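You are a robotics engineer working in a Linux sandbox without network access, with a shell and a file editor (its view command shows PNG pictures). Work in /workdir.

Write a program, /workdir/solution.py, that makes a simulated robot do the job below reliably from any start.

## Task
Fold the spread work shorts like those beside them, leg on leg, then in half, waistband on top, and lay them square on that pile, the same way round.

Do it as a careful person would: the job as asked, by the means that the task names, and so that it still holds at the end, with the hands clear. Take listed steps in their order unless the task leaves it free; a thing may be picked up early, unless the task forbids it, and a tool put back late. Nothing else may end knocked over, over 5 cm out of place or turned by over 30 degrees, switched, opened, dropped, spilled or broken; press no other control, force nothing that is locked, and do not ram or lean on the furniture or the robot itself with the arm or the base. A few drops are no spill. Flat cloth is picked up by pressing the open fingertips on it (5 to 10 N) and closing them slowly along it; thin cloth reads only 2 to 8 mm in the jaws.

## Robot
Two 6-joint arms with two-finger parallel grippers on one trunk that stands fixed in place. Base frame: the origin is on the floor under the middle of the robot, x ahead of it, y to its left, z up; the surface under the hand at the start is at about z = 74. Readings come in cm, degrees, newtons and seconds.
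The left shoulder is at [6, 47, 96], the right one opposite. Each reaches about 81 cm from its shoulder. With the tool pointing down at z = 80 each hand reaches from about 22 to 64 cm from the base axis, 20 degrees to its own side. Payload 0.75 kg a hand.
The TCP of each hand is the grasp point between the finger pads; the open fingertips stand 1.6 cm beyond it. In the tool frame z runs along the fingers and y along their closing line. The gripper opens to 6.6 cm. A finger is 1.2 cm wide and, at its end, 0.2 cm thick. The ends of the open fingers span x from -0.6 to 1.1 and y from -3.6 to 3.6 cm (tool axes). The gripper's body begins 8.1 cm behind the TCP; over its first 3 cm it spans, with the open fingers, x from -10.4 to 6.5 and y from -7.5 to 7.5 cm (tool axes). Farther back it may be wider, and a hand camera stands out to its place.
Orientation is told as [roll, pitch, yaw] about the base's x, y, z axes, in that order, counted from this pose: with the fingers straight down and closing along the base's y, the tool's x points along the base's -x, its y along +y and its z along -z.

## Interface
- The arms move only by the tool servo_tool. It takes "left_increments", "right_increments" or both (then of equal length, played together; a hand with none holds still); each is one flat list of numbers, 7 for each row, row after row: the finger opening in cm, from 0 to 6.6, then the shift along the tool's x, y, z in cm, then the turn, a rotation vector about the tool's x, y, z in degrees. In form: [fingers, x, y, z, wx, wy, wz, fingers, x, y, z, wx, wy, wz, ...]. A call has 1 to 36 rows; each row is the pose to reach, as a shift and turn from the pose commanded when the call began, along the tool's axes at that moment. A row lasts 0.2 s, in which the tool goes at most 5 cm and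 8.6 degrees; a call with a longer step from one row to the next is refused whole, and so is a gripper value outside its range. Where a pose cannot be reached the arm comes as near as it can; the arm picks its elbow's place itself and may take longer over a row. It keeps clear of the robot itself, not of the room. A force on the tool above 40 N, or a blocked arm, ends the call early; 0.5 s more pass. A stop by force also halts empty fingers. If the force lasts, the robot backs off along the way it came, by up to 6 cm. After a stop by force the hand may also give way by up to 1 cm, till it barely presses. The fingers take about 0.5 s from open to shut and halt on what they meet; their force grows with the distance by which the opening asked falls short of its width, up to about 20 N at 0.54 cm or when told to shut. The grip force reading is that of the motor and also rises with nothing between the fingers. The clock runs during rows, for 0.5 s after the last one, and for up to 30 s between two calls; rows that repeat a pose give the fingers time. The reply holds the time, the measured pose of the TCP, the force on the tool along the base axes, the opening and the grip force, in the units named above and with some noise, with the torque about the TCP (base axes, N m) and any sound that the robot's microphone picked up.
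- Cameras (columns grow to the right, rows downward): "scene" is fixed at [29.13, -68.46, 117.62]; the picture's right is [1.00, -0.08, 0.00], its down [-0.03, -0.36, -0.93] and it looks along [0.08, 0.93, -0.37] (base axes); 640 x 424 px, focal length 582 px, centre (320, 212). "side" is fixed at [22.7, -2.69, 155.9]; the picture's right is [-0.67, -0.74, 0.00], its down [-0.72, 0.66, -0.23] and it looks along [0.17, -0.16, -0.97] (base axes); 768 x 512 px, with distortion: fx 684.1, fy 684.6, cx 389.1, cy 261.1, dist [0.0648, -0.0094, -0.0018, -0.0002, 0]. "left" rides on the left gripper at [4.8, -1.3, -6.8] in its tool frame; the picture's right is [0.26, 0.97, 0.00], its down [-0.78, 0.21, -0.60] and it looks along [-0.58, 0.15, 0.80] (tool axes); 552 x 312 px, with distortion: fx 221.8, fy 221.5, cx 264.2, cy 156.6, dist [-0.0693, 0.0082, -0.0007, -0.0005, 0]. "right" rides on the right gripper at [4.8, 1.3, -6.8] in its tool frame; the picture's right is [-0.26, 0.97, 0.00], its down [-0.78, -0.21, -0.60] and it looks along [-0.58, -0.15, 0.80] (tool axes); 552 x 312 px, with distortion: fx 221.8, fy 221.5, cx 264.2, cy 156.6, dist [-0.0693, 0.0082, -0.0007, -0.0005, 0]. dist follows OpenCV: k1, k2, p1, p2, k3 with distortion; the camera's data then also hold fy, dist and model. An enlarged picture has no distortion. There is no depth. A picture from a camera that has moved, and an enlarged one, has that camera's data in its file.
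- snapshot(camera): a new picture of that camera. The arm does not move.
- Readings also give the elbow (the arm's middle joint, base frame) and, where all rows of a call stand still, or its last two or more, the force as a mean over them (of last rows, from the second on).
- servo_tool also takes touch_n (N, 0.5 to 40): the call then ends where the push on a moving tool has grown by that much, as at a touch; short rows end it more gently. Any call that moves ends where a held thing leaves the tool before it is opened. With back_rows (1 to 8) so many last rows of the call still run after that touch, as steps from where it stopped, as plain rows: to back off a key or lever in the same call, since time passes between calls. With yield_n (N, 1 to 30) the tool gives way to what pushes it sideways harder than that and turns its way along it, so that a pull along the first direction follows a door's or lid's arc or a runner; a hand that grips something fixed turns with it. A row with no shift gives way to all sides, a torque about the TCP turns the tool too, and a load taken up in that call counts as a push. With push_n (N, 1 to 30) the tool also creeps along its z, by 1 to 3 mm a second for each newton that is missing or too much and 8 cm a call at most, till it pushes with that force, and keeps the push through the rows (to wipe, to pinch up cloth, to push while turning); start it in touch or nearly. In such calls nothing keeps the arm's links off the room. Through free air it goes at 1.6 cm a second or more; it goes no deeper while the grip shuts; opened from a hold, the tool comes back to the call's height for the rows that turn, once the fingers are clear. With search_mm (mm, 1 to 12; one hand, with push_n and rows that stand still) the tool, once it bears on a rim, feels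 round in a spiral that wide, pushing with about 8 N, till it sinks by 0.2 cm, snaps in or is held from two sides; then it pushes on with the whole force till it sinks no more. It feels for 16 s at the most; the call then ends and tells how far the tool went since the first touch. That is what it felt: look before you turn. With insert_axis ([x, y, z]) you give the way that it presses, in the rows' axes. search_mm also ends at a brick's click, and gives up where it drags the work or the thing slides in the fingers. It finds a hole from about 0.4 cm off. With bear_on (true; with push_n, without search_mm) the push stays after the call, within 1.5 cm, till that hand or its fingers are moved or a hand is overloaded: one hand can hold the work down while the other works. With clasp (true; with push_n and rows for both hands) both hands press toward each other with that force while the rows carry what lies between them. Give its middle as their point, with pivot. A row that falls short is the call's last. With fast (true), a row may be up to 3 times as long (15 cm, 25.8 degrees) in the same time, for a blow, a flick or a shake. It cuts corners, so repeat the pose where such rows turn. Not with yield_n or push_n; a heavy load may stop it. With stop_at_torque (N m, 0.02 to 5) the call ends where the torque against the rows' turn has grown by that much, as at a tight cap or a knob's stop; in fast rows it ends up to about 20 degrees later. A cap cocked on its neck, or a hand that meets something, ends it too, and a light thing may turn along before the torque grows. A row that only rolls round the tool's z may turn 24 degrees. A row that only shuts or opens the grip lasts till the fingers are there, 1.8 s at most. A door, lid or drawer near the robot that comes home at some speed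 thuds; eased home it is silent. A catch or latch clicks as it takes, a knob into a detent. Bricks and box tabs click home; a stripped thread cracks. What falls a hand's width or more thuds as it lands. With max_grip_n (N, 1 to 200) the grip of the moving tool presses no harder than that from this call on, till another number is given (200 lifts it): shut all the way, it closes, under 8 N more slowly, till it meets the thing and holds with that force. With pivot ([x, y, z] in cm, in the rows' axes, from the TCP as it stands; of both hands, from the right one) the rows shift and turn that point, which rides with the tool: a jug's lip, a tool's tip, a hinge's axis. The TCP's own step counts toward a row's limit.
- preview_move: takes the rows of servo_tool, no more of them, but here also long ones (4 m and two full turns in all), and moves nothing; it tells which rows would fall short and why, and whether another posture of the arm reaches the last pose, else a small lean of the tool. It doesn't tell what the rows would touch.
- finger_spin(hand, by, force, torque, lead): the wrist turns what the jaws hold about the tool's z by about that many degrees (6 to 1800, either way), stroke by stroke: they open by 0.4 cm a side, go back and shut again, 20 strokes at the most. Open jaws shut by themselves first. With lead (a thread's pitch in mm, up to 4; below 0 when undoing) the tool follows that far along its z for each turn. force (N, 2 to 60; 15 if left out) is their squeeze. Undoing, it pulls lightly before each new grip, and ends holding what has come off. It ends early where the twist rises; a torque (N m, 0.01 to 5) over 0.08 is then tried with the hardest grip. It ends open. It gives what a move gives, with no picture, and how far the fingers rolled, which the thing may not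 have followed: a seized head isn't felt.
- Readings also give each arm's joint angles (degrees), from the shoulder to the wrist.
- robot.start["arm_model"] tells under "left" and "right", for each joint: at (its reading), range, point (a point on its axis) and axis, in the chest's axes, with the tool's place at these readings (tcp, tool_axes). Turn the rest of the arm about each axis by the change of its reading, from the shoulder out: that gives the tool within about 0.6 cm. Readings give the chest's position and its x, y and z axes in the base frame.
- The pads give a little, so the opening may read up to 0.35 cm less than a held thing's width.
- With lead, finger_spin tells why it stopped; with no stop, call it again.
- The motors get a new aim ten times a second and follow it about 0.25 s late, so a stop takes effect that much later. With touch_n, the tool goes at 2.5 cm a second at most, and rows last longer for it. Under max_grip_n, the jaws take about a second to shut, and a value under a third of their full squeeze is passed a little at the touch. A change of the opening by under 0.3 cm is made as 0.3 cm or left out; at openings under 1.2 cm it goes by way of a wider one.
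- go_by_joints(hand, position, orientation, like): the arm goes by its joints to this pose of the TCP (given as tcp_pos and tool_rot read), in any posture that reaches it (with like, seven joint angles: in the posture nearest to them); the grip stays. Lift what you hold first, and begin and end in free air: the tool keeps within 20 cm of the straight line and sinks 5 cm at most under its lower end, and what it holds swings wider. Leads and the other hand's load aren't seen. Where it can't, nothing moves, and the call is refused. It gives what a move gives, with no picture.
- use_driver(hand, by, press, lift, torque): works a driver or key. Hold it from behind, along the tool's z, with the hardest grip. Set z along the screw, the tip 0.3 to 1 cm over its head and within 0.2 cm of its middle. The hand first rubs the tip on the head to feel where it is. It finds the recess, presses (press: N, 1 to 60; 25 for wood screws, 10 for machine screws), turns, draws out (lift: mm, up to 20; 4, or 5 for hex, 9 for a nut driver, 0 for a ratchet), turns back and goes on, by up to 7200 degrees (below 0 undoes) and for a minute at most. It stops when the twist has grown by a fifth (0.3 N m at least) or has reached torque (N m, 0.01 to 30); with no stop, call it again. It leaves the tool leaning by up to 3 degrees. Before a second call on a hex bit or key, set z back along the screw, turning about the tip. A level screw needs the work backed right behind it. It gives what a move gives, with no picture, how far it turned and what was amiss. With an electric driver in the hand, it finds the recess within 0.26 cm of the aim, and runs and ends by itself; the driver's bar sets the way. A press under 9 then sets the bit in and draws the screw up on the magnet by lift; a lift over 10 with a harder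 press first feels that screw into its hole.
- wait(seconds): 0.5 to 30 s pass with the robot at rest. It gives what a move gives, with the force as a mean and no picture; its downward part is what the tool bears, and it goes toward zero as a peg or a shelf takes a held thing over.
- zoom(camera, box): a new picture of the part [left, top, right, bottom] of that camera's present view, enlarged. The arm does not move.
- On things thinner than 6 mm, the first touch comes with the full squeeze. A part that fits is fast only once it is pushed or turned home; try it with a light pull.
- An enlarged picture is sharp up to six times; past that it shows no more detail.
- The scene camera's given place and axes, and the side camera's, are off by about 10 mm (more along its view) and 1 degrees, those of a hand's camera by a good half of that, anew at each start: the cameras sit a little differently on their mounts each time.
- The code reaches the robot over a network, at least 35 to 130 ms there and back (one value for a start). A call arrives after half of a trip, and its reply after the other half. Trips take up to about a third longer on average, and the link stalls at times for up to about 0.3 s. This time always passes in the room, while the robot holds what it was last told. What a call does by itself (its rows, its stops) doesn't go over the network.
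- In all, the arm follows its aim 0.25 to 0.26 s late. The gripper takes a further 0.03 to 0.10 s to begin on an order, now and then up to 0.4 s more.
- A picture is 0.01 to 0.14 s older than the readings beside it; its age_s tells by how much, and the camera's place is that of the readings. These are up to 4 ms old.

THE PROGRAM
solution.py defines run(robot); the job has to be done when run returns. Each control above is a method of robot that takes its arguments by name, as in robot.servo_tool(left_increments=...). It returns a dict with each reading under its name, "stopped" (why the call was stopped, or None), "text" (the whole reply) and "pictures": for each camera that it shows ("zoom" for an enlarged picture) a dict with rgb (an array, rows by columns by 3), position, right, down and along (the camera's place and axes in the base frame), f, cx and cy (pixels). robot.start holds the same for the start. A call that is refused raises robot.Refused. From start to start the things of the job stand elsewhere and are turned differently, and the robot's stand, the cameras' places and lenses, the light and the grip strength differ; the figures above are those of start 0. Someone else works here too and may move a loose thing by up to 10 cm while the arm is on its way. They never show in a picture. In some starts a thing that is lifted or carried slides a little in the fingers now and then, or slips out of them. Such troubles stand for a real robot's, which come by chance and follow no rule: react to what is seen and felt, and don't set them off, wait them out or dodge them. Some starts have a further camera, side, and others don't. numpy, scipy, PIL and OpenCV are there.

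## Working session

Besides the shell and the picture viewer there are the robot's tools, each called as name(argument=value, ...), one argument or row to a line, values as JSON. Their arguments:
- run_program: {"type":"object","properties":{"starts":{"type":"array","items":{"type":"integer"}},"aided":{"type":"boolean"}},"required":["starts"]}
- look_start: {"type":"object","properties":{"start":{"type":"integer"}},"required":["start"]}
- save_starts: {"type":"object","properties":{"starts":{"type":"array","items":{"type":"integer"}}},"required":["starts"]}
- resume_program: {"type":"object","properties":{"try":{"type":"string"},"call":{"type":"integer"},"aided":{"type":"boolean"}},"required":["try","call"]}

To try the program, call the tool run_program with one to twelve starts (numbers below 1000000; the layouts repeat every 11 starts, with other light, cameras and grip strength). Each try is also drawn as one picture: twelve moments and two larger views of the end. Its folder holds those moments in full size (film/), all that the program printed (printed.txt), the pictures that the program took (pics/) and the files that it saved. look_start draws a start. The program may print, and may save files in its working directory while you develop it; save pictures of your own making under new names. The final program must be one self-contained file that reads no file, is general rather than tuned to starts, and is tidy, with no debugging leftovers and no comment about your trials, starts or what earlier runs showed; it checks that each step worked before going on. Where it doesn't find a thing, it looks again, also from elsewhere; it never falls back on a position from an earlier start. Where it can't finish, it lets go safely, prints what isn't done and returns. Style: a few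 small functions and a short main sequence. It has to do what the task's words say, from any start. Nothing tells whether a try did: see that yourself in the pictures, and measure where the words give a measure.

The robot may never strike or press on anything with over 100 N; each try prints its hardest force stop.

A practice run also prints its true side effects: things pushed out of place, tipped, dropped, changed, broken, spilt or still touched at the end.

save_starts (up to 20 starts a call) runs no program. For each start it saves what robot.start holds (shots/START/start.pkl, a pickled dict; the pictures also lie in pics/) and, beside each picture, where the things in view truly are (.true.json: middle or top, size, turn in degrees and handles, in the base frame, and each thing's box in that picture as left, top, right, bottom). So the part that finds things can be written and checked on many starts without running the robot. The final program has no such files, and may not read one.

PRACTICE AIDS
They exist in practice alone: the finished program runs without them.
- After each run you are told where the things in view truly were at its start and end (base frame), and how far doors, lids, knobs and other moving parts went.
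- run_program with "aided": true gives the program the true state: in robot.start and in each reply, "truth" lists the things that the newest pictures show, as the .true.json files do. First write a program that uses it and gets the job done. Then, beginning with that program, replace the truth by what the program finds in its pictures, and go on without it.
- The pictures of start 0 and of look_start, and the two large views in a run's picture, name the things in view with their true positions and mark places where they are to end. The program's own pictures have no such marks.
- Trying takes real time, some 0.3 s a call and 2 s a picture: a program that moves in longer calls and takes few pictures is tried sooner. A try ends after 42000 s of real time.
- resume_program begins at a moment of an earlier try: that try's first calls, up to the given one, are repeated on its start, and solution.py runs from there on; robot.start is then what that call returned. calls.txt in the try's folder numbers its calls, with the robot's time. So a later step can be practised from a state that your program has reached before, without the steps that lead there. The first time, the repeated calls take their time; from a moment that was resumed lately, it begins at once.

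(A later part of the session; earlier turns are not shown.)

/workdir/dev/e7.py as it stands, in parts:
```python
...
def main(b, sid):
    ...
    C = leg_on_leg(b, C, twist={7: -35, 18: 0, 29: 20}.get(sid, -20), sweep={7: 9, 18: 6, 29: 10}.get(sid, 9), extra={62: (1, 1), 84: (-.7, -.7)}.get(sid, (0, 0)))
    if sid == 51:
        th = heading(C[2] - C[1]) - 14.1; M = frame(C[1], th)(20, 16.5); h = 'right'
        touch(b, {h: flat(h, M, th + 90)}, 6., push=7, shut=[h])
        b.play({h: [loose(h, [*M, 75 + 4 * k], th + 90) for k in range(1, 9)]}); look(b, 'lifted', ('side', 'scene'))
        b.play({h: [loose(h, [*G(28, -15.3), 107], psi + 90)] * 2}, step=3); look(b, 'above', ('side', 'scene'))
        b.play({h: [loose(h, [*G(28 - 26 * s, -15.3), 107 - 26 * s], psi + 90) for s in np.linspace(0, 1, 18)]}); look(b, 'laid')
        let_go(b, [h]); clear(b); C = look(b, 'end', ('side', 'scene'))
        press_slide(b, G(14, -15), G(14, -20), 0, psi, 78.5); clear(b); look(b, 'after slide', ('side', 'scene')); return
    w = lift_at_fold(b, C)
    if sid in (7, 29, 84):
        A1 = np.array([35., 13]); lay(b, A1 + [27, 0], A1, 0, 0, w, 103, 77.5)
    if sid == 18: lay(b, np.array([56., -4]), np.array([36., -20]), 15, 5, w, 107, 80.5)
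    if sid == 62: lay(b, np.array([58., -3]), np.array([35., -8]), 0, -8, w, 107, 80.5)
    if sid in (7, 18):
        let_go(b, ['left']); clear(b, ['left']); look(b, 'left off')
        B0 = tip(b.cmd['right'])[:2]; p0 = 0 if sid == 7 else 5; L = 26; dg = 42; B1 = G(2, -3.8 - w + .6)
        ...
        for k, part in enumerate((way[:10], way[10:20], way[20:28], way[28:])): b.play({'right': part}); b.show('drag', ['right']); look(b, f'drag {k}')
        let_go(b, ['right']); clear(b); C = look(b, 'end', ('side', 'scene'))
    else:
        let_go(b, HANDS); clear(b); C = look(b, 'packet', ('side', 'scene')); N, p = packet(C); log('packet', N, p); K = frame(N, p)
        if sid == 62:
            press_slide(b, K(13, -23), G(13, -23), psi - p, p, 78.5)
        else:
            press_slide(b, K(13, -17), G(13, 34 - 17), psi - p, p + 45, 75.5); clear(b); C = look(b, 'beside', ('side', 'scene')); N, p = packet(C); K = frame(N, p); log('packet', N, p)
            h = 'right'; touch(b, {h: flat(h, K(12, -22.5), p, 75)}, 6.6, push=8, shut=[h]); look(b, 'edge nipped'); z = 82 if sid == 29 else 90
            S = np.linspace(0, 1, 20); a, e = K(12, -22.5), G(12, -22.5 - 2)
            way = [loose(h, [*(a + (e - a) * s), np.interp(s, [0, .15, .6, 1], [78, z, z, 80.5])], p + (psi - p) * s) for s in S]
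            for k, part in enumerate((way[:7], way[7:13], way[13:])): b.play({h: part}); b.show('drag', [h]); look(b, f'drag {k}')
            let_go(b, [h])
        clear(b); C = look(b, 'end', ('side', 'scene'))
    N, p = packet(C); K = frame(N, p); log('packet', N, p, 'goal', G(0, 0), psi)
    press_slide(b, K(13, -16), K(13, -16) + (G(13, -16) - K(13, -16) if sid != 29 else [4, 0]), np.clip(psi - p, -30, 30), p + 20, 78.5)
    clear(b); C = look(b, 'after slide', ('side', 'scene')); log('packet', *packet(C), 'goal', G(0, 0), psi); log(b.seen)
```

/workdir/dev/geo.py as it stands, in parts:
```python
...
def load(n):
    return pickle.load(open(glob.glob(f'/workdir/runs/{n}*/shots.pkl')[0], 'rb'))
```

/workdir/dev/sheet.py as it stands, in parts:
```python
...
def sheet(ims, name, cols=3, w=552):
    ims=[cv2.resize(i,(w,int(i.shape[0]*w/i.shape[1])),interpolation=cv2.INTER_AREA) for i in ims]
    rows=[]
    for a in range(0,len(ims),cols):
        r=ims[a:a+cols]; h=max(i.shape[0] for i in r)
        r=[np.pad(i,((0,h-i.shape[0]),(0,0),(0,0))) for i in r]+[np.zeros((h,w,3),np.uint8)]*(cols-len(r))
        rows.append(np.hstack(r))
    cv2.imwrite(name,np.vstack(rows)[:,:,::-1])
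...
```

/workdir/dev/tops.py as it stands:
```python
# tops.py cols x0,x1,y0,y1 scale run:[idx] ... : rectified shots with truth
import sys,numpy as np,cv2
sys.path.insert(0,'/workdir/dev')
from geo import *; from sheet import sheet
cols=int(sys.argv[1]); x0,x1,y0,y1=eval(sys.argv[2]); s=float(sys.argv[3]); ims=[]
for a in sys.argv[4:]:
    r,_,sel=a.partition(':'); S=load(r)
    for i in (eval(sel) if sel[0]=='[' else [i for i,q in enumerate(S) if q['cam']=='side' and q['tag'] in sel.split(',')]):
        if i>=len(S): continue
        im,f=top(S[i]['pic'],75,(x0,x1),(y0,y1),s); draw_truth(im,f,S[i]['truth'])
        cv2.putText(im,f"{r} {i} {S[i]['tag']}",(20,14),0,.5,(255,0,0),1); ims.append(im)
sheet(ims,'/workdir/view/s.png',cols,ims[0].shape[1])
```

run_program(
  starts=[7,18,29,51,62,84],
  aided=true,
)

```text
start 7: the program ran to its end; ended at 98 s after 59 calls; force stops 0; side effects: none; picture: runs/011_start7/film.png
truly, at the start (base frame, cm): blue work shorts middle [46.3, 7.0, 74.3], its own corners (two of the hem, then the upper outer ends) [[22.5, 38.7, 74.7], [22.5, -24.7, 74.6], [70.5, -12.8, 74.7], [70.4, 26.5, 75.1]], the middle of its top edge [70.5, 7.0, 74.2], 100% lying open
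truly, at the end (base frame, cm): blue work shorts middle [50.5, -52.2, 77.7], its own corners (two of the hem, then the upper outer ends) [[44.3, -62.7, 74.1], [44.3, -69.3, 74.2], [57.7, -66.6, 74.3], [55.8, -64.8, 78.4]], the middle of its top edge [69.0, -53.7, 75.9], 30% lying open; folded blue shorts middle [49.8, -45.9, 76.4], turned -109.0 degrees; folded blue shorts middle [49.0, -44.2, 74.8], turned -112.0 degrees

start 18: the program ran to its end; ended at 103 s after 59 calls; force stops 0; side effects: none; picture: runs/011_start18/film.png
truly, at the start (base frame, cm): blue work shorts middle [46.3, 7.0, 74.3], its own corners (two of the hem, then the upper outer ends) [[22.5, 38.7, 74.7], [22.5, -24.7, 74.6], [70.4, -12.9, 74.7], [70.4, 26.4, 75.1]], the middle of its top edge [70.5, 7.0, 74.2], 100% lying open
truly, at the end (base frame, cm): blue work shorts middle [52.4, -38.8, 77.5], its own corners (two of the hem, then the upper outer ends) [[46.0, -53.2, 79.8], [50.8, -8.8, 74.7], [69.4, -21.7, 74.4], [59.5, -49.2, 77.9]], the middle of its top edge [68.7, -41.1, 77.3], 40% lying open; folded blue shorts middle [51.1, -49.4, 76.4], turned -119.0 degrees

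start 29: the program ran to its end; ended at 117 s after 68 calls; force stops 0; side effects: none; picture: runs/011_start29/film.png
truly, at the start (base frame, cm): blue work shorts middle [46.3, 7.0, 74.3], its own corners (two of the hem, then the upper outer ends) [[22.5, 38.7, 74.7], [22.5, -24.7, 74.6], [70.5, -12.8, 74.7], [70.4, 26.5, 75.1]], the middle of its top edge [70.5, 7.0, 74.2], 100% lying open
truly, at the end (base frame, cm): blue work shorts middle [57.6, -15.1, 75.1], its own corners (two of the hem, then the upper outer ends) [[52.0, -29.0, 74.1], [59.3, -17.7, 74.1], [78.0, -9.5, 74.3], [64.9, -28.1, 78.1]], the middle of its top edge [71.9, -11.7, 75.7], 33% lying open; folded blue shorts middle [49.8, -45.9, 76.4], turned -109.0 degrees

start 51: the program ran to its end; ended at 82 s after 48 calls; force stops 0; side effects: none; picture: runs/011_start51/film.png
truly, at the start (base frame, cm): blue work shorts middle [46.3, 7.0, 74.3], its own corners (two of the hem, then the upper outer ends) [[22.5, 38.7, 74.7], [22.5, -24.7, 74.6], [70.4, -12.9, 74.7], [70.4, 26.4, 75.1]], the middle of its top edge [70.5, 7.0, 74.2], 100% lying open; folded blue shorts middle [49.7, -45.9, 76.4], turned -109.0 degrees; folded blue shorts middle [49.0, -44.3, 74.8], turned -112.0 degrees
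truly, at the end (base frame, cm): blue work shorts middle [48.0, -46.2, 78.8], its own corners (two of the hem, then the upper outer ends) [[48.1, -49.5, 77.3], [53.6, -56.2, 77.3], [57.4, -59.2, 77.0], [56.0, -59.4, 80.2]], the middle of its top edge [66.5, -44.0, 79.1], 25% lying open; folded blue shorts middle [49.7, -45.9, 76.4], turned -109.0 degrees

start 62: the program ran to its end; ended at 104 s after 55 calls; force stops 0; side effects: none; picture: runs/011_start62/film.png
truly, at the start (base frame, cm): blue work shorts middle [46.3, 7.0, 74.3], its own corners (two of the hem, then the upper outer ends) [[22.5, 38.7, 74.7], [22.5, -24.7, 74.6], [70.4, -12.9, 74.7], [70.4, 26.4, 75.1]], the middle of its top edge [70.5, 7.0, 74.2], 100% lying open; folded blue shorts middle [49.7, -45.9, 76.4], turned -109.0 degrees; folded blue shorts middle [49.0, -44.3, 74.8], turned -112.0 degrees
truly, at the end (base frame, cm): blue work shorts middle [42.8, -50.6, 75.7], its own corners (two of the hem, then the upper outer ends) [[49.1, -59.7, 78.4], [46.6, -47.5, 74.1], [59.3, -50.3, 74.2], [57.8, -55.4, 76.3]], the middle of its top edge [54.6, -44.8, 76.3], 27% lying open; folded blue shorts middle [60.1, -71.2, 76.4], turned -81.0 degrees

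start 84: the program ran to its end; ended at 119 s after 68 calls; force stops 0; side effects: none; picture: runs/011_start84/film.png
truly, at the start (base frame, cm): blue work shorts middle [46.3, 7.0, 74.3], its own corners (two of the hem, then the upper outer ends) [[22.5, 38.7, 74.7], [22.5, -24.7, 74.6], [70.4, -12.9, 74.7], [70.4, 26.4, 75.1]], the middle of its top edge [70.5, 7.0, 74.2], 100% lying open; folded blue shorts middle [49.7, -45.9, 76.4], turned -109.0 degrees; folded blue shorts middle [49.0, -44.3, 74.8], turned -112.0 degrees
truly, at the end (base frame, cm): blue work shorts middle [53.2, -45.2, 78.7], its own corners (two of the hem, then the upper outer ends) [[54.3, -42.4, 77.8], [58.9, -32.1, 74.1], [47.6, -26.8, 77.5], [64.1, -42.3, 78.2]], the middle of its top edge [61.7, -39.9, 78.4], 25% lying open; folded blue shorts middle [49.7, -45.9, 76.4], turned -109.0 degrees
```

```bash
cd /workdir && python3 dev/tops.py 6 15,80,-15,45 5 "011_start7:leg on leg" "011_start18:leg on leg" "011_start29:leg on leg" "011_start51:leg on leg" "011_start62:leg on leg" "011_start84:leg on leg" "011_start7:lifted" "011_start18:lifted" "011_start29:lifted" "011_start51:lifted" "011_start62:lifted" "011_start84:lifted"; for s in 7 18 29 51 62 84; do echo == $s; grep "^leg on leg\|STOP\|NOTE\|^\[lifted\|^\[laid" runs/011_start$s/log.txt | grep -v "\[''\]" | cut -c1-250; done
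```

```text
== 7
leg on leg {'centre': [46.0, 12.4, 74.6], 'top_z': 77.9, 'own_corners': [[23.2, -2.9, 77.3], [22.3, -4.7, 74.3], [70.4, 6.4, 74.5], [66.3, 6.3, 77.9]], 'lies_open': 0.5, 'neck': [70.5, 23.7, 76.2]}
NOTE ['stopped in row 9 (left hand): the held thing left the tool; the commanded pose is now the measured one']
STOP stopped in row 9 (left hand): the held thing left the tool; the commanded pose is now the measured one
[lifted] t=59.5 left p=[ 49.3  22.9 105.2] cmd-p=[0.1 0.1 0.1] rot=[ 20.6 -10.9 -93.2] dR=[-0.6 -1.7  0.2] F=[-9.7  3.8 -5.3] gap=0.3
[lifted] t=59.5 right p=[ 48.9  -0.4 104. ] cmd-p=[ 0.2 -0.7  1.2] rot=[-20.6 -21.8  92.9] dR=[ 1.6 -1.9 -0.1] F=[11.8 14.4  2. ] gap=0.78
[laid] t=66.0 left p=[34.8 13.9 79.1] cmd-p=[-0.3 -0.4 -0.1] rot=[ 16.3 -17.7 -92.8] dR=[-1.1 -0.5  0.2] F=[ 6.8 -7.7 -4.6] gap=0.27
[laid] t=66.0 right p=[ 34.8 -10.2  79.4] cmd-p=[ 0.  -0.1 -0.3] rot=[-5.6 -7.3 90.7] dR=[ 0.6 -0.6 -0.4] F=[ 7.2 10.1 -4.7] gap=0.75
== 18
leg on leg {'centre': [46.3, 12.4, 74.6], 'top_z': 77.8, 'own_corners': [[26.2, 1.1, 77.3], [22.6, -4.7, 74.3], [70.7, 6.8, 74.5], [68.1, 7.6, 77.8]], 'lies_open': 0.5, 'neck': [70.4, 25.4, 76.0]}
[lifted] t=63.0 left p=[ 49.2  23.2 103.6] cmd-p=[0.3 0.1 1.6] rot=[ 20.  -10.8 -92.5] dR=[-0.8 -2.3  0. ] F=[-6.6  1.6 -5.8] gap=0.26
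[lifted] t=63.0 right p=[ 49.   -0.3 102.4] cmd-p=[ 0.2 -0.5  2.8] rot=[-20.8 -21.6  93.3] dR=[ 2.2 -2.5 -0. ] F=[11.1 11.9  1.8] gap=0.34
[laid] t=70.2 left p=[ 35.7 -18.6  80.8] cmd-p=[-0.2 -0.3  0.8] rot=[ 19.4 -43.5 -92.7] dR=[-1.3 -0.4 -0.2] F=[ 1.4 -2.   1.9] gap=0.26
[laid] t=70.2 right p=[ 37.4 -42.6  81.5] cmd-p=[ 0.3 -0.5  0.5] rot=[-8.8 -0.6 95.7] dR=[-0.1 -1.2 -0.7] F=[ 7.2  4.1 -3.2] gap=0.34
NOTE ['right hand out of reach, approached as far as the arm can: row 16 (row 16: joint 2 at its end (1 is at the shoulder); short by 2.0 cm and 3.0 degrees)']
STOP None
NOTE ['right hand out of reach, approached as far as the arm can: row 1 (row 1: joint 2 at its end (1 is at the shoulder); short by 2.3 cm and 0.0 degrees)']
STOP None
NOTE ['right hand out of reach, approached as far as the arm can: row 1 (row 1: joint 2 at its end (1 is at the shoulder); short by 0.9 cm and 5.0 degrees)']
STOP None
NOTE ['right hand out of reach, approached as far as the arm can: row 1 (row 1: joint 2 at its end (1 is at the shoulder); short by 4.4 cm and 0.0 degrees)']
STOP None
== 29
NOTE ['left hand out of reach, approached as far as the arm can: row 8 (row 8: joint 2 at its end (1 is at the shoulder); short by 1.1 cm and 0.0 degrees)']
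STOP None
leg on leg {'centre': [46.0, 12.5, 74.6], 'top_z': 78.5, 'own_corners': [[25.6, -0.3, 78.5], [22.4, -4.7, 74.3], [70.1, 7.0, 74.5], [67.5, 8.4, 78.3]], 'lies_open': 0.5, 'neck': [70.0, 25.7, 75.8]}
[lifted] t=60.5 left p=[ 49.3  22.8 103.5] cmd-p=[-0.1  0.5  1.8] rot=[ 20.  -11.4 -92.3] dR=[-0.3 -2.3  0.1] F=[-5.7  2.  -5.1] gap=0.68
[lifted] t=60.5 right p=[ 48.9  -0.  102.7] cmd-p=[ 0.1 -0.7  2.5] rot=[-20.9 -21.5  93.8] dR=[ 2.2 -2.4 -0.2] F=[ 9.2 11.  -0.2] gap=0.41
[laid] t=67.1 left p=[35.1 13.1 78.2] cmd-p=[-0.5  0.4  0.7] rot=[ 16.5 -18.6 -92.9] dR=[-0.2 -0.3  0.2] F=[ 5.3 -6.  -4.2] gap=0.67
[laid] t=67.1 right p=[ 34.6 -10.4  78. ] cmd-p=[0.2 0.1 1.1] rot=[-5.4 -6.7 90.5] dR=[ 1.2 -0.8 -0.2] F=[ 7.6  9.4 -5. ] gap=0.41
NOTE ['right hand out of reach, approached as far as the arm can: row 3 (row 3: joint 2 at its end (1 is at the shoulder); short by 0.0 cm and 0.0 degrees)']
STOP None
NOTE ['right hand out of reach, approached as far as the arm can: row 17 (row 17: joint 2 at its end (1 is at the shoulder); short by 2.3 cm and 3.0 degrees)']
STOP None
NOTE ['right hand out of reach, approached as far as the arm can: row 1 (row 1: joint 2 at its end (1 is at the shoulder); short by 1.7 cm and 0.0 degrees)']
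STOP None
NOTE ['right hand out of reach, approached as far as the arm can: row 18 (row 18: joint 2 at its end (1 is at the shoulder); short by 3.0 cm and 3.0 degrees)']
STOP None
NOTE ['right hand out of reach, approached as far as the arm can: row 3 (row 3: joint 2 at its end (1 is at the shoulder); short by 0.0 cm and 0.0 degrees)']
STOP None
NOTE ['right hand out of reach, approached as far as the arm can: row 1 (row 1: joint 2 at its end (1 is at the shoulder); short by 2.2 cm and 2.0 degrees)']
STOP None
NOTE ['right hand out of reach, approached as far as the arm can: row 1 (row 1: joint 2 at its end (1 is at the shoulder); short by 1.2 cm and 1.0 degrees)']
STOP None
== 51
leg on leg {'centre': [46.2, 12.4, 74.5], 'top_z': 77.6, 'own_corners': [[23.2, -2.9, 77.1], [22.3, -4.4, 74.3], [70.4, 6.6, 74.4], [67.3, 5.9, 77.5]], 'lies_open': 0.5, 'neck': [70.7, 24.4, 76.0]}
== 62
leg on leg {'centre': [46.0, 13.0, 74.5], 'top_z': 77.7, 'own_corners': [[23.1, -2.4, 76.6], [22.0, -4.4, 74.3], [70.1, 6.3, 74.5], [66.7, 7.8, 77.7]], 'lies_open': 0.52, 'neck': [70.6, 25.3, 75.4]}
[lifted] t=62.4 left p=[ 48.8  23.  103.4] cmd-p=[0.6 0.1 1.8] rot=[ 20.3 -10.4 -93.4] dR=[-0.9 -2.1  0. ] F=[-5.6  1.8 -5.4] gap=0.61
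[lifted] t=62.4 right p=[ 48.5  -0.3 102.8] cmd-p=[ 0.2 -0.7  2.4] rot=[-20.2 -21.4  92.4] dR=[ 2.  -1.8 -0.1] F=[12.4 15.   3. ] gap=0.31
[laid] t=69.6 left p=[34.2 -6.9 79.9] cmd-p=[ 0.5 -0.5  2.1] rot=[  13.9  -18.3 -100.3] dR=[-1.9 -0.9  0. ] F=[  7.6 -15.6  -4.2] gap=0.54
[laid] t=69.6 right p=[ 31.6 -30.9  81.9] cmd-p=[-0.  -0.1  0.2] rot=[-7.  -5.9 82.9] dR=[ 0.4 -0.7 -0.5] F=[ 7.4  5.2 -3.5] gap=0.31
== 84
NOTE ['left hand out of reach, approached as far as the arm can: row 8 (row 8: the arm is stretched; short by 0.5 cm and 0.0 degrees)']
STOP None
leg on leg {'centre': [46.3, 11.9, 74.5], 'top_z': 77.9, 'own_corners': [[25.2, -3.0, 77.6], [22.5, -4.7, 74.3], [70.6, 6.4, 74.4], [67.4, 5.8, 77.9]], 'lies_open': 0.51, 'neck': [70.7, 23.9, 76.2]}
[lifted] t=57.5 left p=[ 49.2  22.5 103.6] cmd-p=[0.4 0.5 1.7] rot=[ 20.5 -11.3 -93.2] dR=[-0.1 -1.9  0.2] F=[-5.9  1.1 -5.8] gap=0.72
[lifted] t=57.5 right p=[ 49.1  -0.3 102.7] cmd-p=[ 0.1 -0.7  2.5] rot=[-20.8 -21.7  93. ] dR=[ 1.9 -2.  -0.1] F=[13.1 16.6  3.1] gap=0.29
[laid] t=63.8 left p=[34.9 13.2 78.3] cmd-p=[-0.4  0.3  0.6] rot=[ 16.3 -18.4 -92.3] dR=[-0.4 -0.5 -0.3] F=[ 6.  -8.4 -4.2] gap=0.68
[laid] t=63.8 right p=[ 34.8 -10.5  77.8] cmd-p=[0.  0.2 1.3] rot=[-5.4 -6.6 90.7] dR=[ 1.3 -0.8 -0.4] F=[ 7.6  8.8 -4.5] gap=0.29
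```

View /workdir/view/s.png

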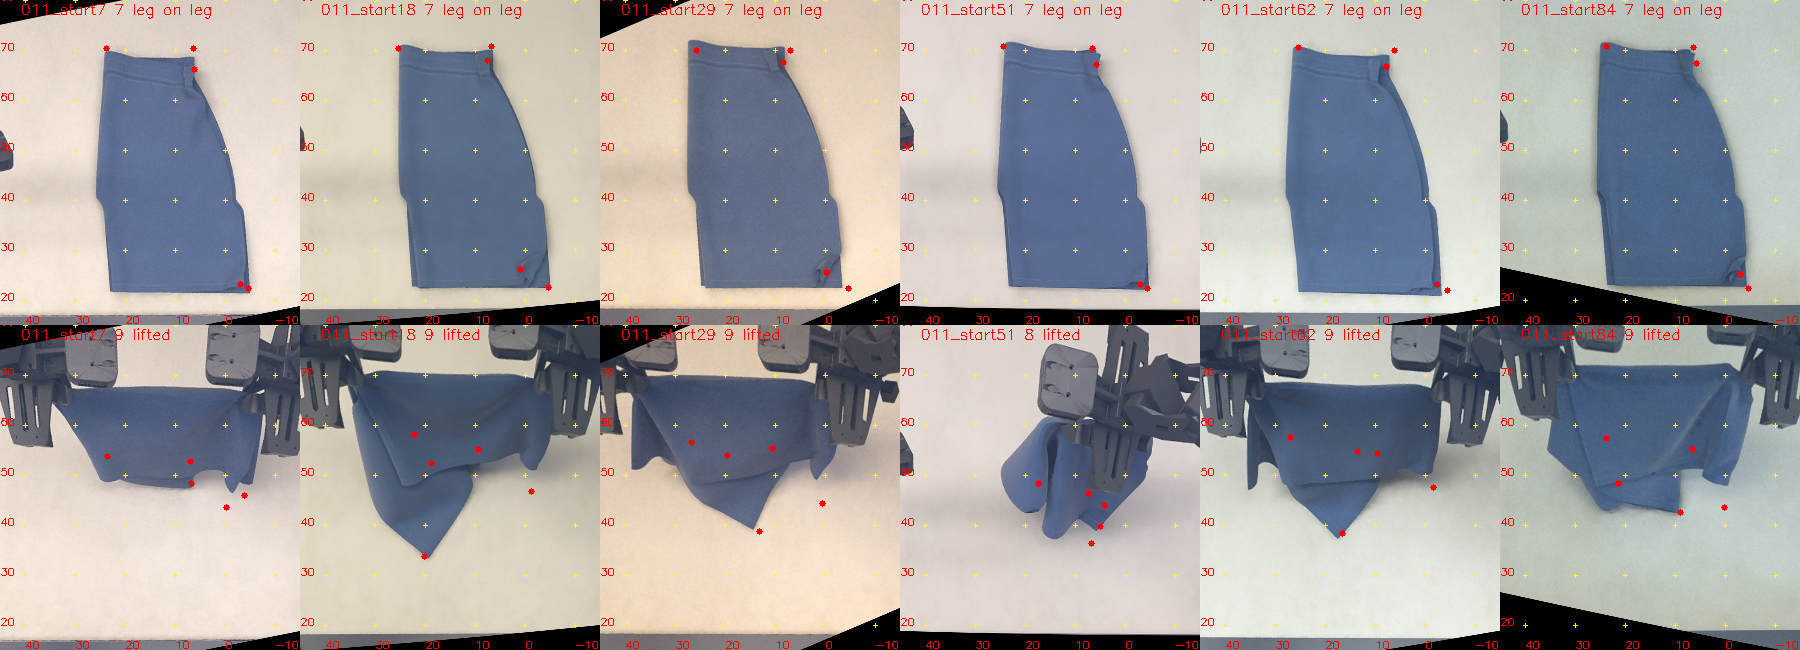

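```bash
cd /workdir && python3 - <<'E'
import sys; sys.path.insert(0,'dev')
from geo import *; from sheet import sheet
ims=[]
for s,tags in ((7,['laid','drag 0','drag 1','drag 2','drag 3','end','after slide']),(62,['laid','packet','end','after slide']),(51,['above','laid','end','after slide']),(84,['packet','beside','edge nipped','drag 1','end'])):
    S=load(f'011_start{s}')
    for q in S:
        if q['cam']=='side' and q['tag'] in tags:
            im=q['pic']['rgb'].copy(); cv2.putText(im,f"{s} {q['tag']}",(4,28),0,1,(255,0,0),2); ims.append(im)
sheet(ims,'view/s.png',5,390)
E
for s in 7 51 62 84; do echo == $s; grep "^\[touched\|^\[slid" runs/011_start$s/log.txt | tail -n +5| cut -c1-250; done
```

```text
== 7
[touched] t=56.7 left p=[42.9 23.5 76.3] cmd-p=[0.  0.  0.5] rot=[ -0.1 -25.3 -90.9] dR=[-0.5 -0.8 -0. ] F=[ 1.4 -0.7  1.6] gap=2.49
[touched] t=56.7 right p=[42.5  0.3 75.8] cmd-p=[0.  0.  0.5] rot=[ -0.1 -10.2  88.6] dR=[ 0.8 -0.6  0. ] F=[5.9 7.6 1.4] gap=2.49
[touched] t=91.0 right p=[ 52.6 -52.3  80.8] cmd-p=[-0.1 -0.3  0.6] rot=[  0.2   0.5 -42.1] dR=[-0.5 -0.2  0.1] F=[0.6 0.4 3.4] gap=6.6
[slid] t=94.2 right p=[ 49.8 -47.3  79.6] cmd-p=[-0.9  1.6  0.8] rot=[  0.1  -1.1 -13.8] dR=[0.1 1.1 1.8] F=[ 8.8 -5.5  6.6] gap=6.6
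== 51
[touched] t=54.6 right p=[43.2 11.8 75.6] cmd-p=[-0.4 -1.6  0.8] rot=[  0.3 -45.4  88.4] dR=[-0.4 -0.2  0.2] F=[-10.  -13.4  12.2] gap=0.85
[touched] t=77.0 right p=[ 50.2 -44.8  81.1] cmd-p=[-0.2 -0.5  0.3] rot=[ -0.1   0.3 -19.1] dR=[-0.  -0.3  0.1] F=[-1.  -1.2  7.1] gap=6.59
[slid] t=78.8 right p=[ 48.7 -48.2  80.2] cmd-p=[-0.3 -1.6  0.5] rot=[  0.3   0.5 -18.1] dR=[-0.4 -0.4 -0.9] F=[9.6 3.3 2.3] gap=6.58
== 62
[touched] t=59.2 left p=[43.  23.6 76.4] cmd-p=[-0.2  0.3  0.4] rot=[  0.2 -25.4 -91.2] dR=[ 0.4  0.2 -0.4] F=[ 2.   0.2 10.6] gap=0.7
[touched] t=59.2 right p=[42.1  0.6 75.8] cmd-p=[-0.  -0.4  1.1] rot=[  0.2 -10.1  88.4] dR=[-0.1 -0.2  0. ] F=[-8.2 -9.3  9.7] gap=0.86
[touched] t=81.4 right p=[46.8 -7.6 79.4] cmd-p=[-0.1  0.3  2. ] rot=[ -0.6   0.  -48.1] dR=[ 0.4 -0.4  0. ] F=[2.8 1.7 2.8] gap=6.59
[slid] t=88.4 right p=[ 46.5 -50.9  76.2] cmd-p=[ 0.1 -1.5  2.8] rot=[  0.5   0.5 -18.1] dR=[-0.6 -0.3 -0.9] F=[-7.1  6.6  8.2] gap=6.55
[touched] t=97.2 right p=[ 51.2 -35.1  76.8] cmd-p=[0.4 0.4 4.6] rot=[ -0.8   1.  -27.2] dR=[ 0.3 -1.3 -0. ] F=[-10.   -4.3   9.1] gap=6.61
[slid] t=100.2 right p=[ 49.2 -44.2  76.7] cmd-p=[-0.4 -1.5 -0.3] rot=[ 0.4 -0.1  2.1] dR=[-0.4  0.1 -1.1] F=[7.8 6.  6.9] gap=6.5
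== 84
[touched] t=54.5 left p=[43.2 23.2 76.3] cmd-p=[-0.4  1.1  0.5] rot=[  0.4 -26.  -90.6] dR=[ 1.   0.3 -0.7] F=[ 1.7  0.5 11. ] gap=0.76
[touched] t=54.5 right p=[43.   0.2 75.8] cmd-p=[-0.6 -0.2  1.1] rot=[ -0.1 -10.2  88.4] dR=[-0.2  0.1  0.5] F=[-2.8 -4.6 10.8] gap=0.8
[touched] t=77.1 right p=[39.4 10.  76.5] cmd-p=[-0.6  0.   1.8] rot=[ -0.5 -23.   44.9] dR=[ 1.  -0.4  0.1] F=[ -8. -14.   6.] gap=6.59
[slid] t=82.5 right p=[ 58.2 -12.5  76.2] cmd-p=[ 1.  -2.2  0. ] rot=[  0.8 -11.9  27.5] dR=[-0.7 -0.3 -1.7] F=[1.3 5.9 7.4] gap=6.59
[touched] t=95.5 right p=[ 57.4 -14.7  75.9] cmd-p=[-0.6  0.1  2. ] rot=[ 0.1 -4.4 24.5] dR=[-0.2  0.2 -0. ] F=[-7.7 -4.8 12.5] gap=0.84
[touched] t=112.6 right p=[ 42.1 -31.1  80.1] cmd-p=[-0.2  0.2  1.3] rot=[ 0.1  0.3 40.5] dR=[ 0.1 -0.3 -0. ] F=[ 1.1 -0.4  3.4] gap=6.57
[slid] t=115.8 right p=[ 48.5 -44.1  79.2] cmd-p=[ 0.3 -1.6  0.5] rot=[ 0.7  0.6 12.5] dR=[-0.6 -0.7 -2. ] F=[-10.3   4.8   7.8] gap=6.5
```

View /workdir/view/s.png

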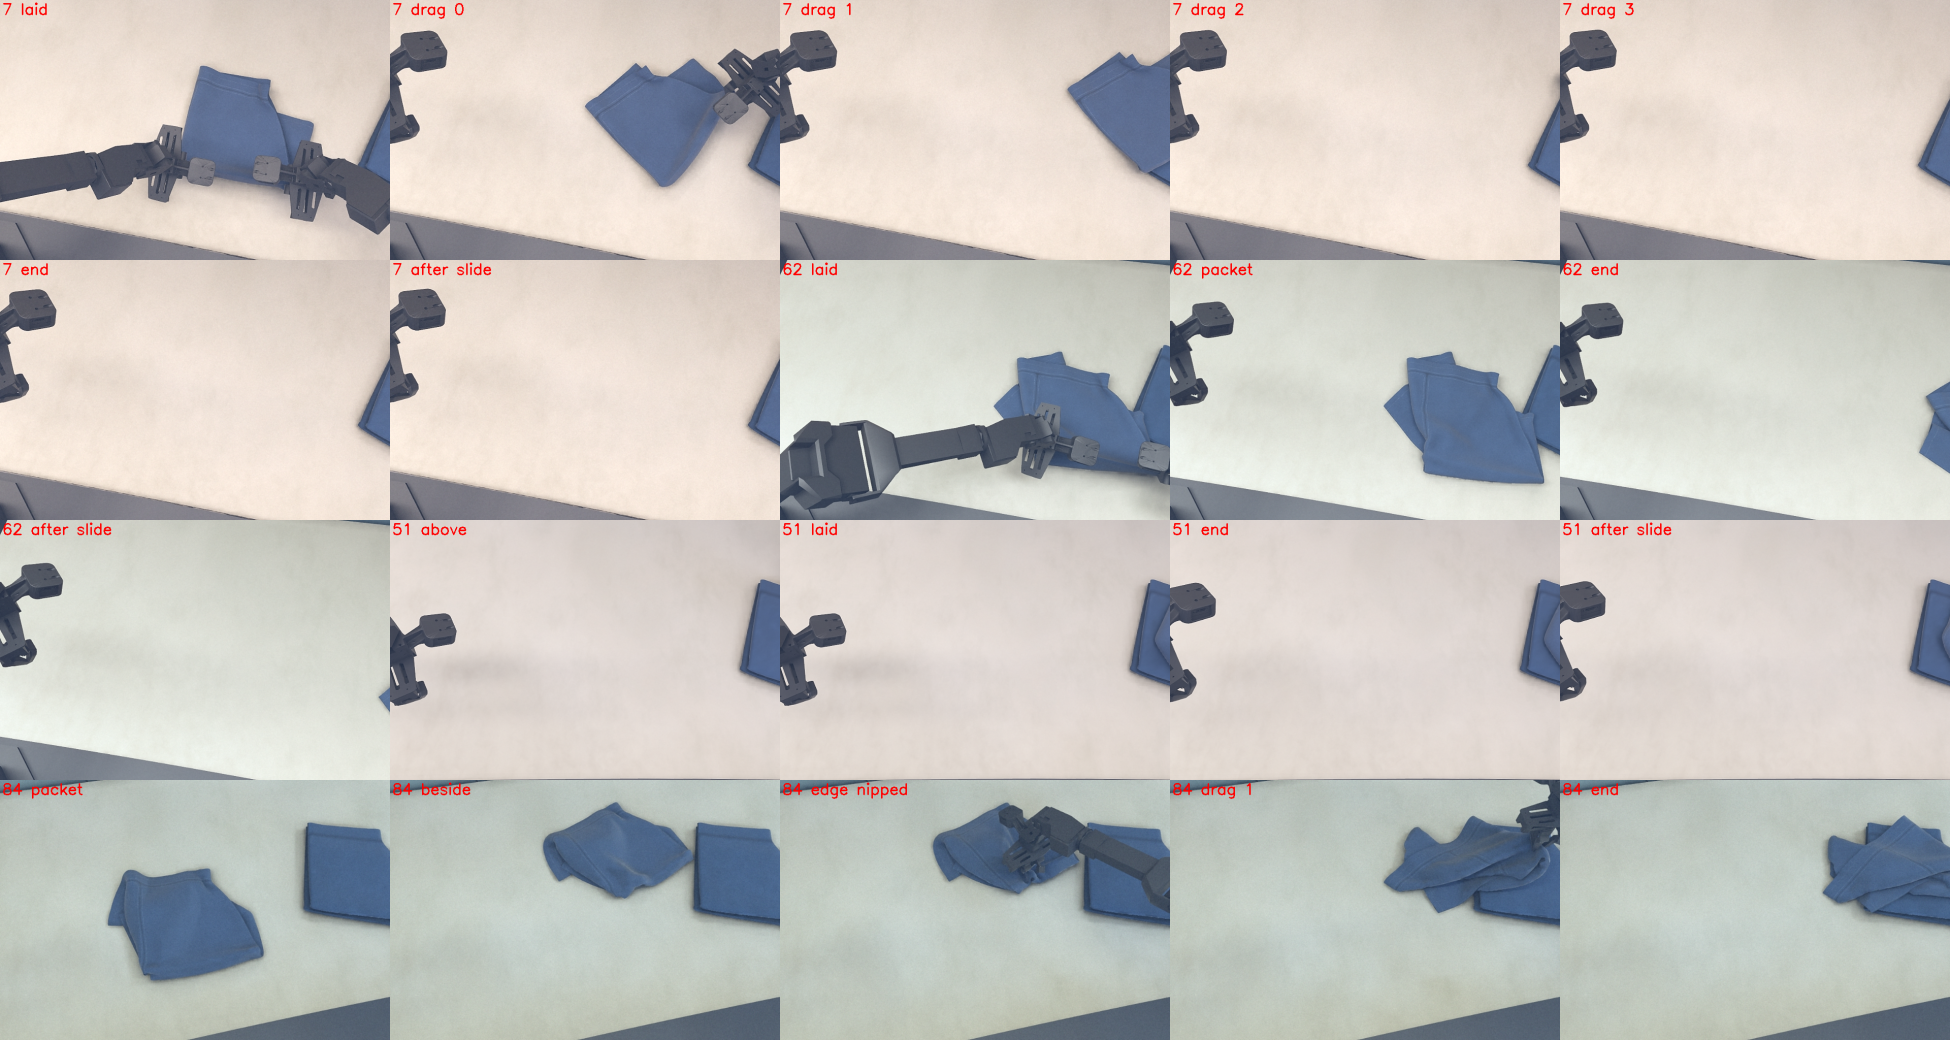

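```bash
cd /workdir && sed -n '/^leg on leg/,$p' runs/011_start7/log.txt | grep -v "\[''\]" | cut -c1-235; ls runs/011_start7 runs/011_start7/film; sed -n '24,32p' runs/011_start7/calls.txt | cut -c1-200
```

```text
leg on leg {'centre': [46.0, 12.4, 74.6], 'top_z': 77.9, 'own_corners': [[23.2, -2.9, 77.3], [22.3, -4.7, 74.3], [70.4, 6.4, 74.5], [66.3, 6.3, 77.9]], 'lies_open': 0.5, 'neck': [70.5, 23.7, 76.2]}
[near] t=53.9 left p=[42.9 23.6 76.7] cmd-p=[-0.  -0.1  0.1] rot=[ -0.2 -24.7 -90.9] dR=[-0.3 -0.2 -0.1] F=[2.2 0.7 3.6] gap=4.95
[near] t=53.9 right p=[42.5 -0.2 76.9] cmd-p=[-0.1  0.3 -0. ] rot=[ 0.5 -9.4 88.4] dR=[ 0.6 -0.5  0.4] F=[1.1 0.9 3. ] gap=5.01
NOTE ['stopped in row 9 (left hand): the held thing left the tool; the commanded pose is now the measured one']
STOP stopped in row 9 (left hand): the held thing left the tool; the commanded pose is now the measured one
[touched] t=56.7 left p=[42.9 23.5 76.3] cmd-p=[0.  0.  0.5] rot=[ -0.1 -25.3 -90.9] dR=[-0.5 -0.8 -0. ] F=[ 1.4 -0.7  1.6] gap=2.49
[touched] t=56.7 right p=[42.5  0.3 75.8] cmd-p=[0.  0.  0.5] rot=[ -0.1 -10.2  88.6] dR=[ 0.8 -0.6  0. ] F=[5.9 7.6 1.4] gap=2.49
fold nipped {'centre': [46.0, 12.5, 74.6], 'top_z': 78.0, 'own_corners': [[24.3, -3.2, 77.2], [24.0, -5.0, 74.3], [69.8, 6.7, 74.5], [65.6, 6.8, 78.0]], 'lies_open': 0.48, 'neck': [69.5, 24.0, 76.4]}
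[lifted] t=59.5 left p=[ 49.3  22.9 105.2] cmd-p=[0.1 0.1 0.1] rot=[ 20.6 -10.9 -93.2] dR=[-0.6 -1.7  0.2] F=[-9.7  3.8 -5.3] gap=0.3
[lifted] t=59.5 right p=[ 48.9  -0.4 104. ] cmd-p=[ 0.2 -0.7  1.2] rot=[-20.6 -21.8  92.9] dR=[ 1.6 -1.9 -0.1] F=[11.8 14.4  2. ] gap=0.78
lifted {'centre': [49.4, 12.3, 91.7], 'top_z': 104.7, 'own_corners': [[44.1, -0.4, 84.8], [46.7, -4.1, 83.4], [49.4, 6.7, 76.0], [53.5, 7.3, 79.6]], 'lies_open': 0.08, 'neck': [54.7, 23.2, 77.5]}
[laid] t=66.0 left p=[34.8 13.9 79.1] cmd-p=[-0.3 -0.4 -0.1] rot=[ 16.3 -17.7 -92.8] dR=[-1.1 -0.5  0.2] F=[ 6.8 -7.7 -4.6] gap=0.27
[laid] t=66.0 right p=[ 34.8 -10.2  79.4] cmd-p=[ 0.  -0.1 -0.3] rot=[-5.6 -7.3 90.7] dR=[ 0.6 -0.6 -0.4] F=[ 7.2 10.1 -4.7] gap=0.75
laid {'centre': [45.4, 2.1, 75.1], 'top_z': 79.6, 'own_corners': [[47.2, -12.9, 74.1], [51.3, -15.6, 74.2], [61.6, -3.8, 74.4], [58.3, -3.2, 78.0]], 'lies_open': 0.3, 'neck': [61.5, 14.1, 76.3]}
left off {'centre': [45.3, 2.0, 75.1], 'top_z': 79.6, 'own_corners': [[47.2, -12.9, 74.1], [51.4, -15.6, 74.2], [61.6, -3.8, 74.4], [58.3, -3.4, 77.9]], 'lies_open': 0.31, 'neck': [61.4, 14.1, 76.2]}
[drag] t=72.7 right p=[ 56.  -18.6  83.2] cmd-p=[ 0.6 -0.1 -0.6] rot=[ -8.2   3.1 143.2] dR=[ 0.1 -1.4  0.1] F=[-13.5  -6.7   0.4] gap=0.69
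drag 0 {'centre': [51.4, -6.3, 75.5], 'top_z': 83.3, 'own_corners': [[64.0, -13.5, 74.1], [69.3, -11.6, 74.1], [65.5, 3.1, 74.4], [63.1, 0.8, 78.0]], 'lies_open': 0.29, 'neck': [50.8, 13.6, 76.2]}
[drag] t=75.3 right p=[ 58.6 -43.7  82.2] cmd-p=[ 0.4 -0.9  0.4] rot=[ -5.7   5.6 143.2] dR=[-0.8 -2.1 -0. ] F=[ 9.8  3.1 -3.6] gap=0.66
drag 1 {'centre': [57.8, -27.8, 76.5], 'top_z': 82.2, 'own_corners': [[70.3, -34.6, 74.1], [75.2, -34.5, 74.1], [73.0, -20.4, 74.4], [70.5, -22.3, 78.1]], 'lies_open': 0.3, 'neck': [59.7, -8.4, 76.2]}
[drag] t=77.5 right p=[ 61.1 -66.5  82.7] cmd-p=[ 0.2 -1.  -0.1] rot=[ -3.1   7.8 143.4] dR=[-1.3 -1.3 -0.1] F=[-16.    6.6   0.5] gap=0.66
drag 2 {'centre': [61.8, -51.0, 77.4], 'top_z': 82.7, 'own_corners': [[71.7, -58.6, 74.1], [78.1, -59.1, 74.1], [77.0, -45.2, 74.3], [74.9, -47.3, 77.7]], 'lies_open': 0.3, 'neck': [66.8, -32.0, 78.8]}
[drag] t=81.2 right p=[ 34.9 -51.8  83.4] cmd-p=[-0.  -0.1 -0.8] rot=[-9.1 -2.  71. ] dR=[-0.6 -0.6  0.1] F=[ 8.6 -3.5 -3.8] gap=0.63
drag 3 {'centre': [50.8, -52.5, 78.1], 'top_z': 83.4, 'own_corners': [[44.3, -62.6, 74.1], [43.7, -68.4, 74.1], [57.3, -67.0, 74.2], [55.6, -66.2, 77.3]], 'lies_open': 0.29, 'neck': [70.0, -54.7, 75.5]}
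end {'centre': [50.8, -52.7, 77.7], 'top_z': 80.6, 'own_corners': [[44.3, -62.7, 74.1], [44.2, -69.1, 74.2], [57.4, -67.0, 74.2], [56.0, -66.2, 77.0]], 'lies_open': 0.29, 'neck': [70.1, -54.6, 75.5]}
packet [ 60.5 -33.4] -62.01019761240591 goal [ 41.8 -26.4] -19.0
[near] t=89.3 right p=[ 52.4 -52.2  82.3] cmd-p=[ 0.1 -0.2 -0.9] rot=[  0.1   0.7 -42. ] dR=[-0.5 -0.5 -0. ] F=[-1.1  0.2  3.6] gap=6.6
[touched] t=91.0 right p=[ 52.6 -52.3  80.8] cmd-p=[-0.1 -0.3  0.6] rot=[  0.2   0.5 -42.1] dR=[-0.5 -0.2  0.1] F=[0.6 0.4 3.4] gap=6.6
[slid] t=94.2 right p=[ 49.8 -47.3  79.6] cmd-p=[-0.9  1.6  0.8] rot=[  0.1  -1.1 -13.8] dR=[0.1 1.1 1.8] F=[ 8.8 -5.5  6.6] gap=6.6
after slide {'centre': [50.5, -52.2, 77.7], 'top_z': 80.4, 'own_corners': [[44.3, -62.7, 74.1], [44.3, -69.3, 74.2], [57.7, -66.6, 74.3], [55.8, -64.8, 78.4]], 'lies_open': 0.3, 'neck': [69.0, -53.7, 75.9]}
packet [ 57.9 -32.4] -57.41178225516726 goal [ 41.8 -26.4] -19.0
[{'name': 'blue work shorts', 'centre': [50.5, -52.2, 77.7], 'corners': [[44.3, -69.3, 74.2], [69.5, -53.1, 75.5], [51.7, -35.3, 79.0], [31.9, -52.4, 77.6]], 'top_z': 80.4, 'own_corners': [[44.3, -62.7, 74.1], [44.3, -69.3, 74.2], [57.
runs/011_start7:
calls.txt
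film
film.png
log.txt
pics
printed.txt
shots.pkl
solution.py

runs/011_start7/film:
00_0s.png
01_12s.png
02_19s.png
03_30s.png
04_43s.png
05_50s.png
06_60s.png
07_66s.png
08_81s.png
09_91s.png
10_98s.png
11_98s.png
24 44.0 s snapshot
25 46.6 s servo_tool
26 49.7 s servo_tool
27 49.7 s snapshot
28 51.9 s servo_tool
29 53.9 s servo_tool
30 56.7 s servo_tool
31 56.8 s snapshot
32 59.5 s servo_tool
```

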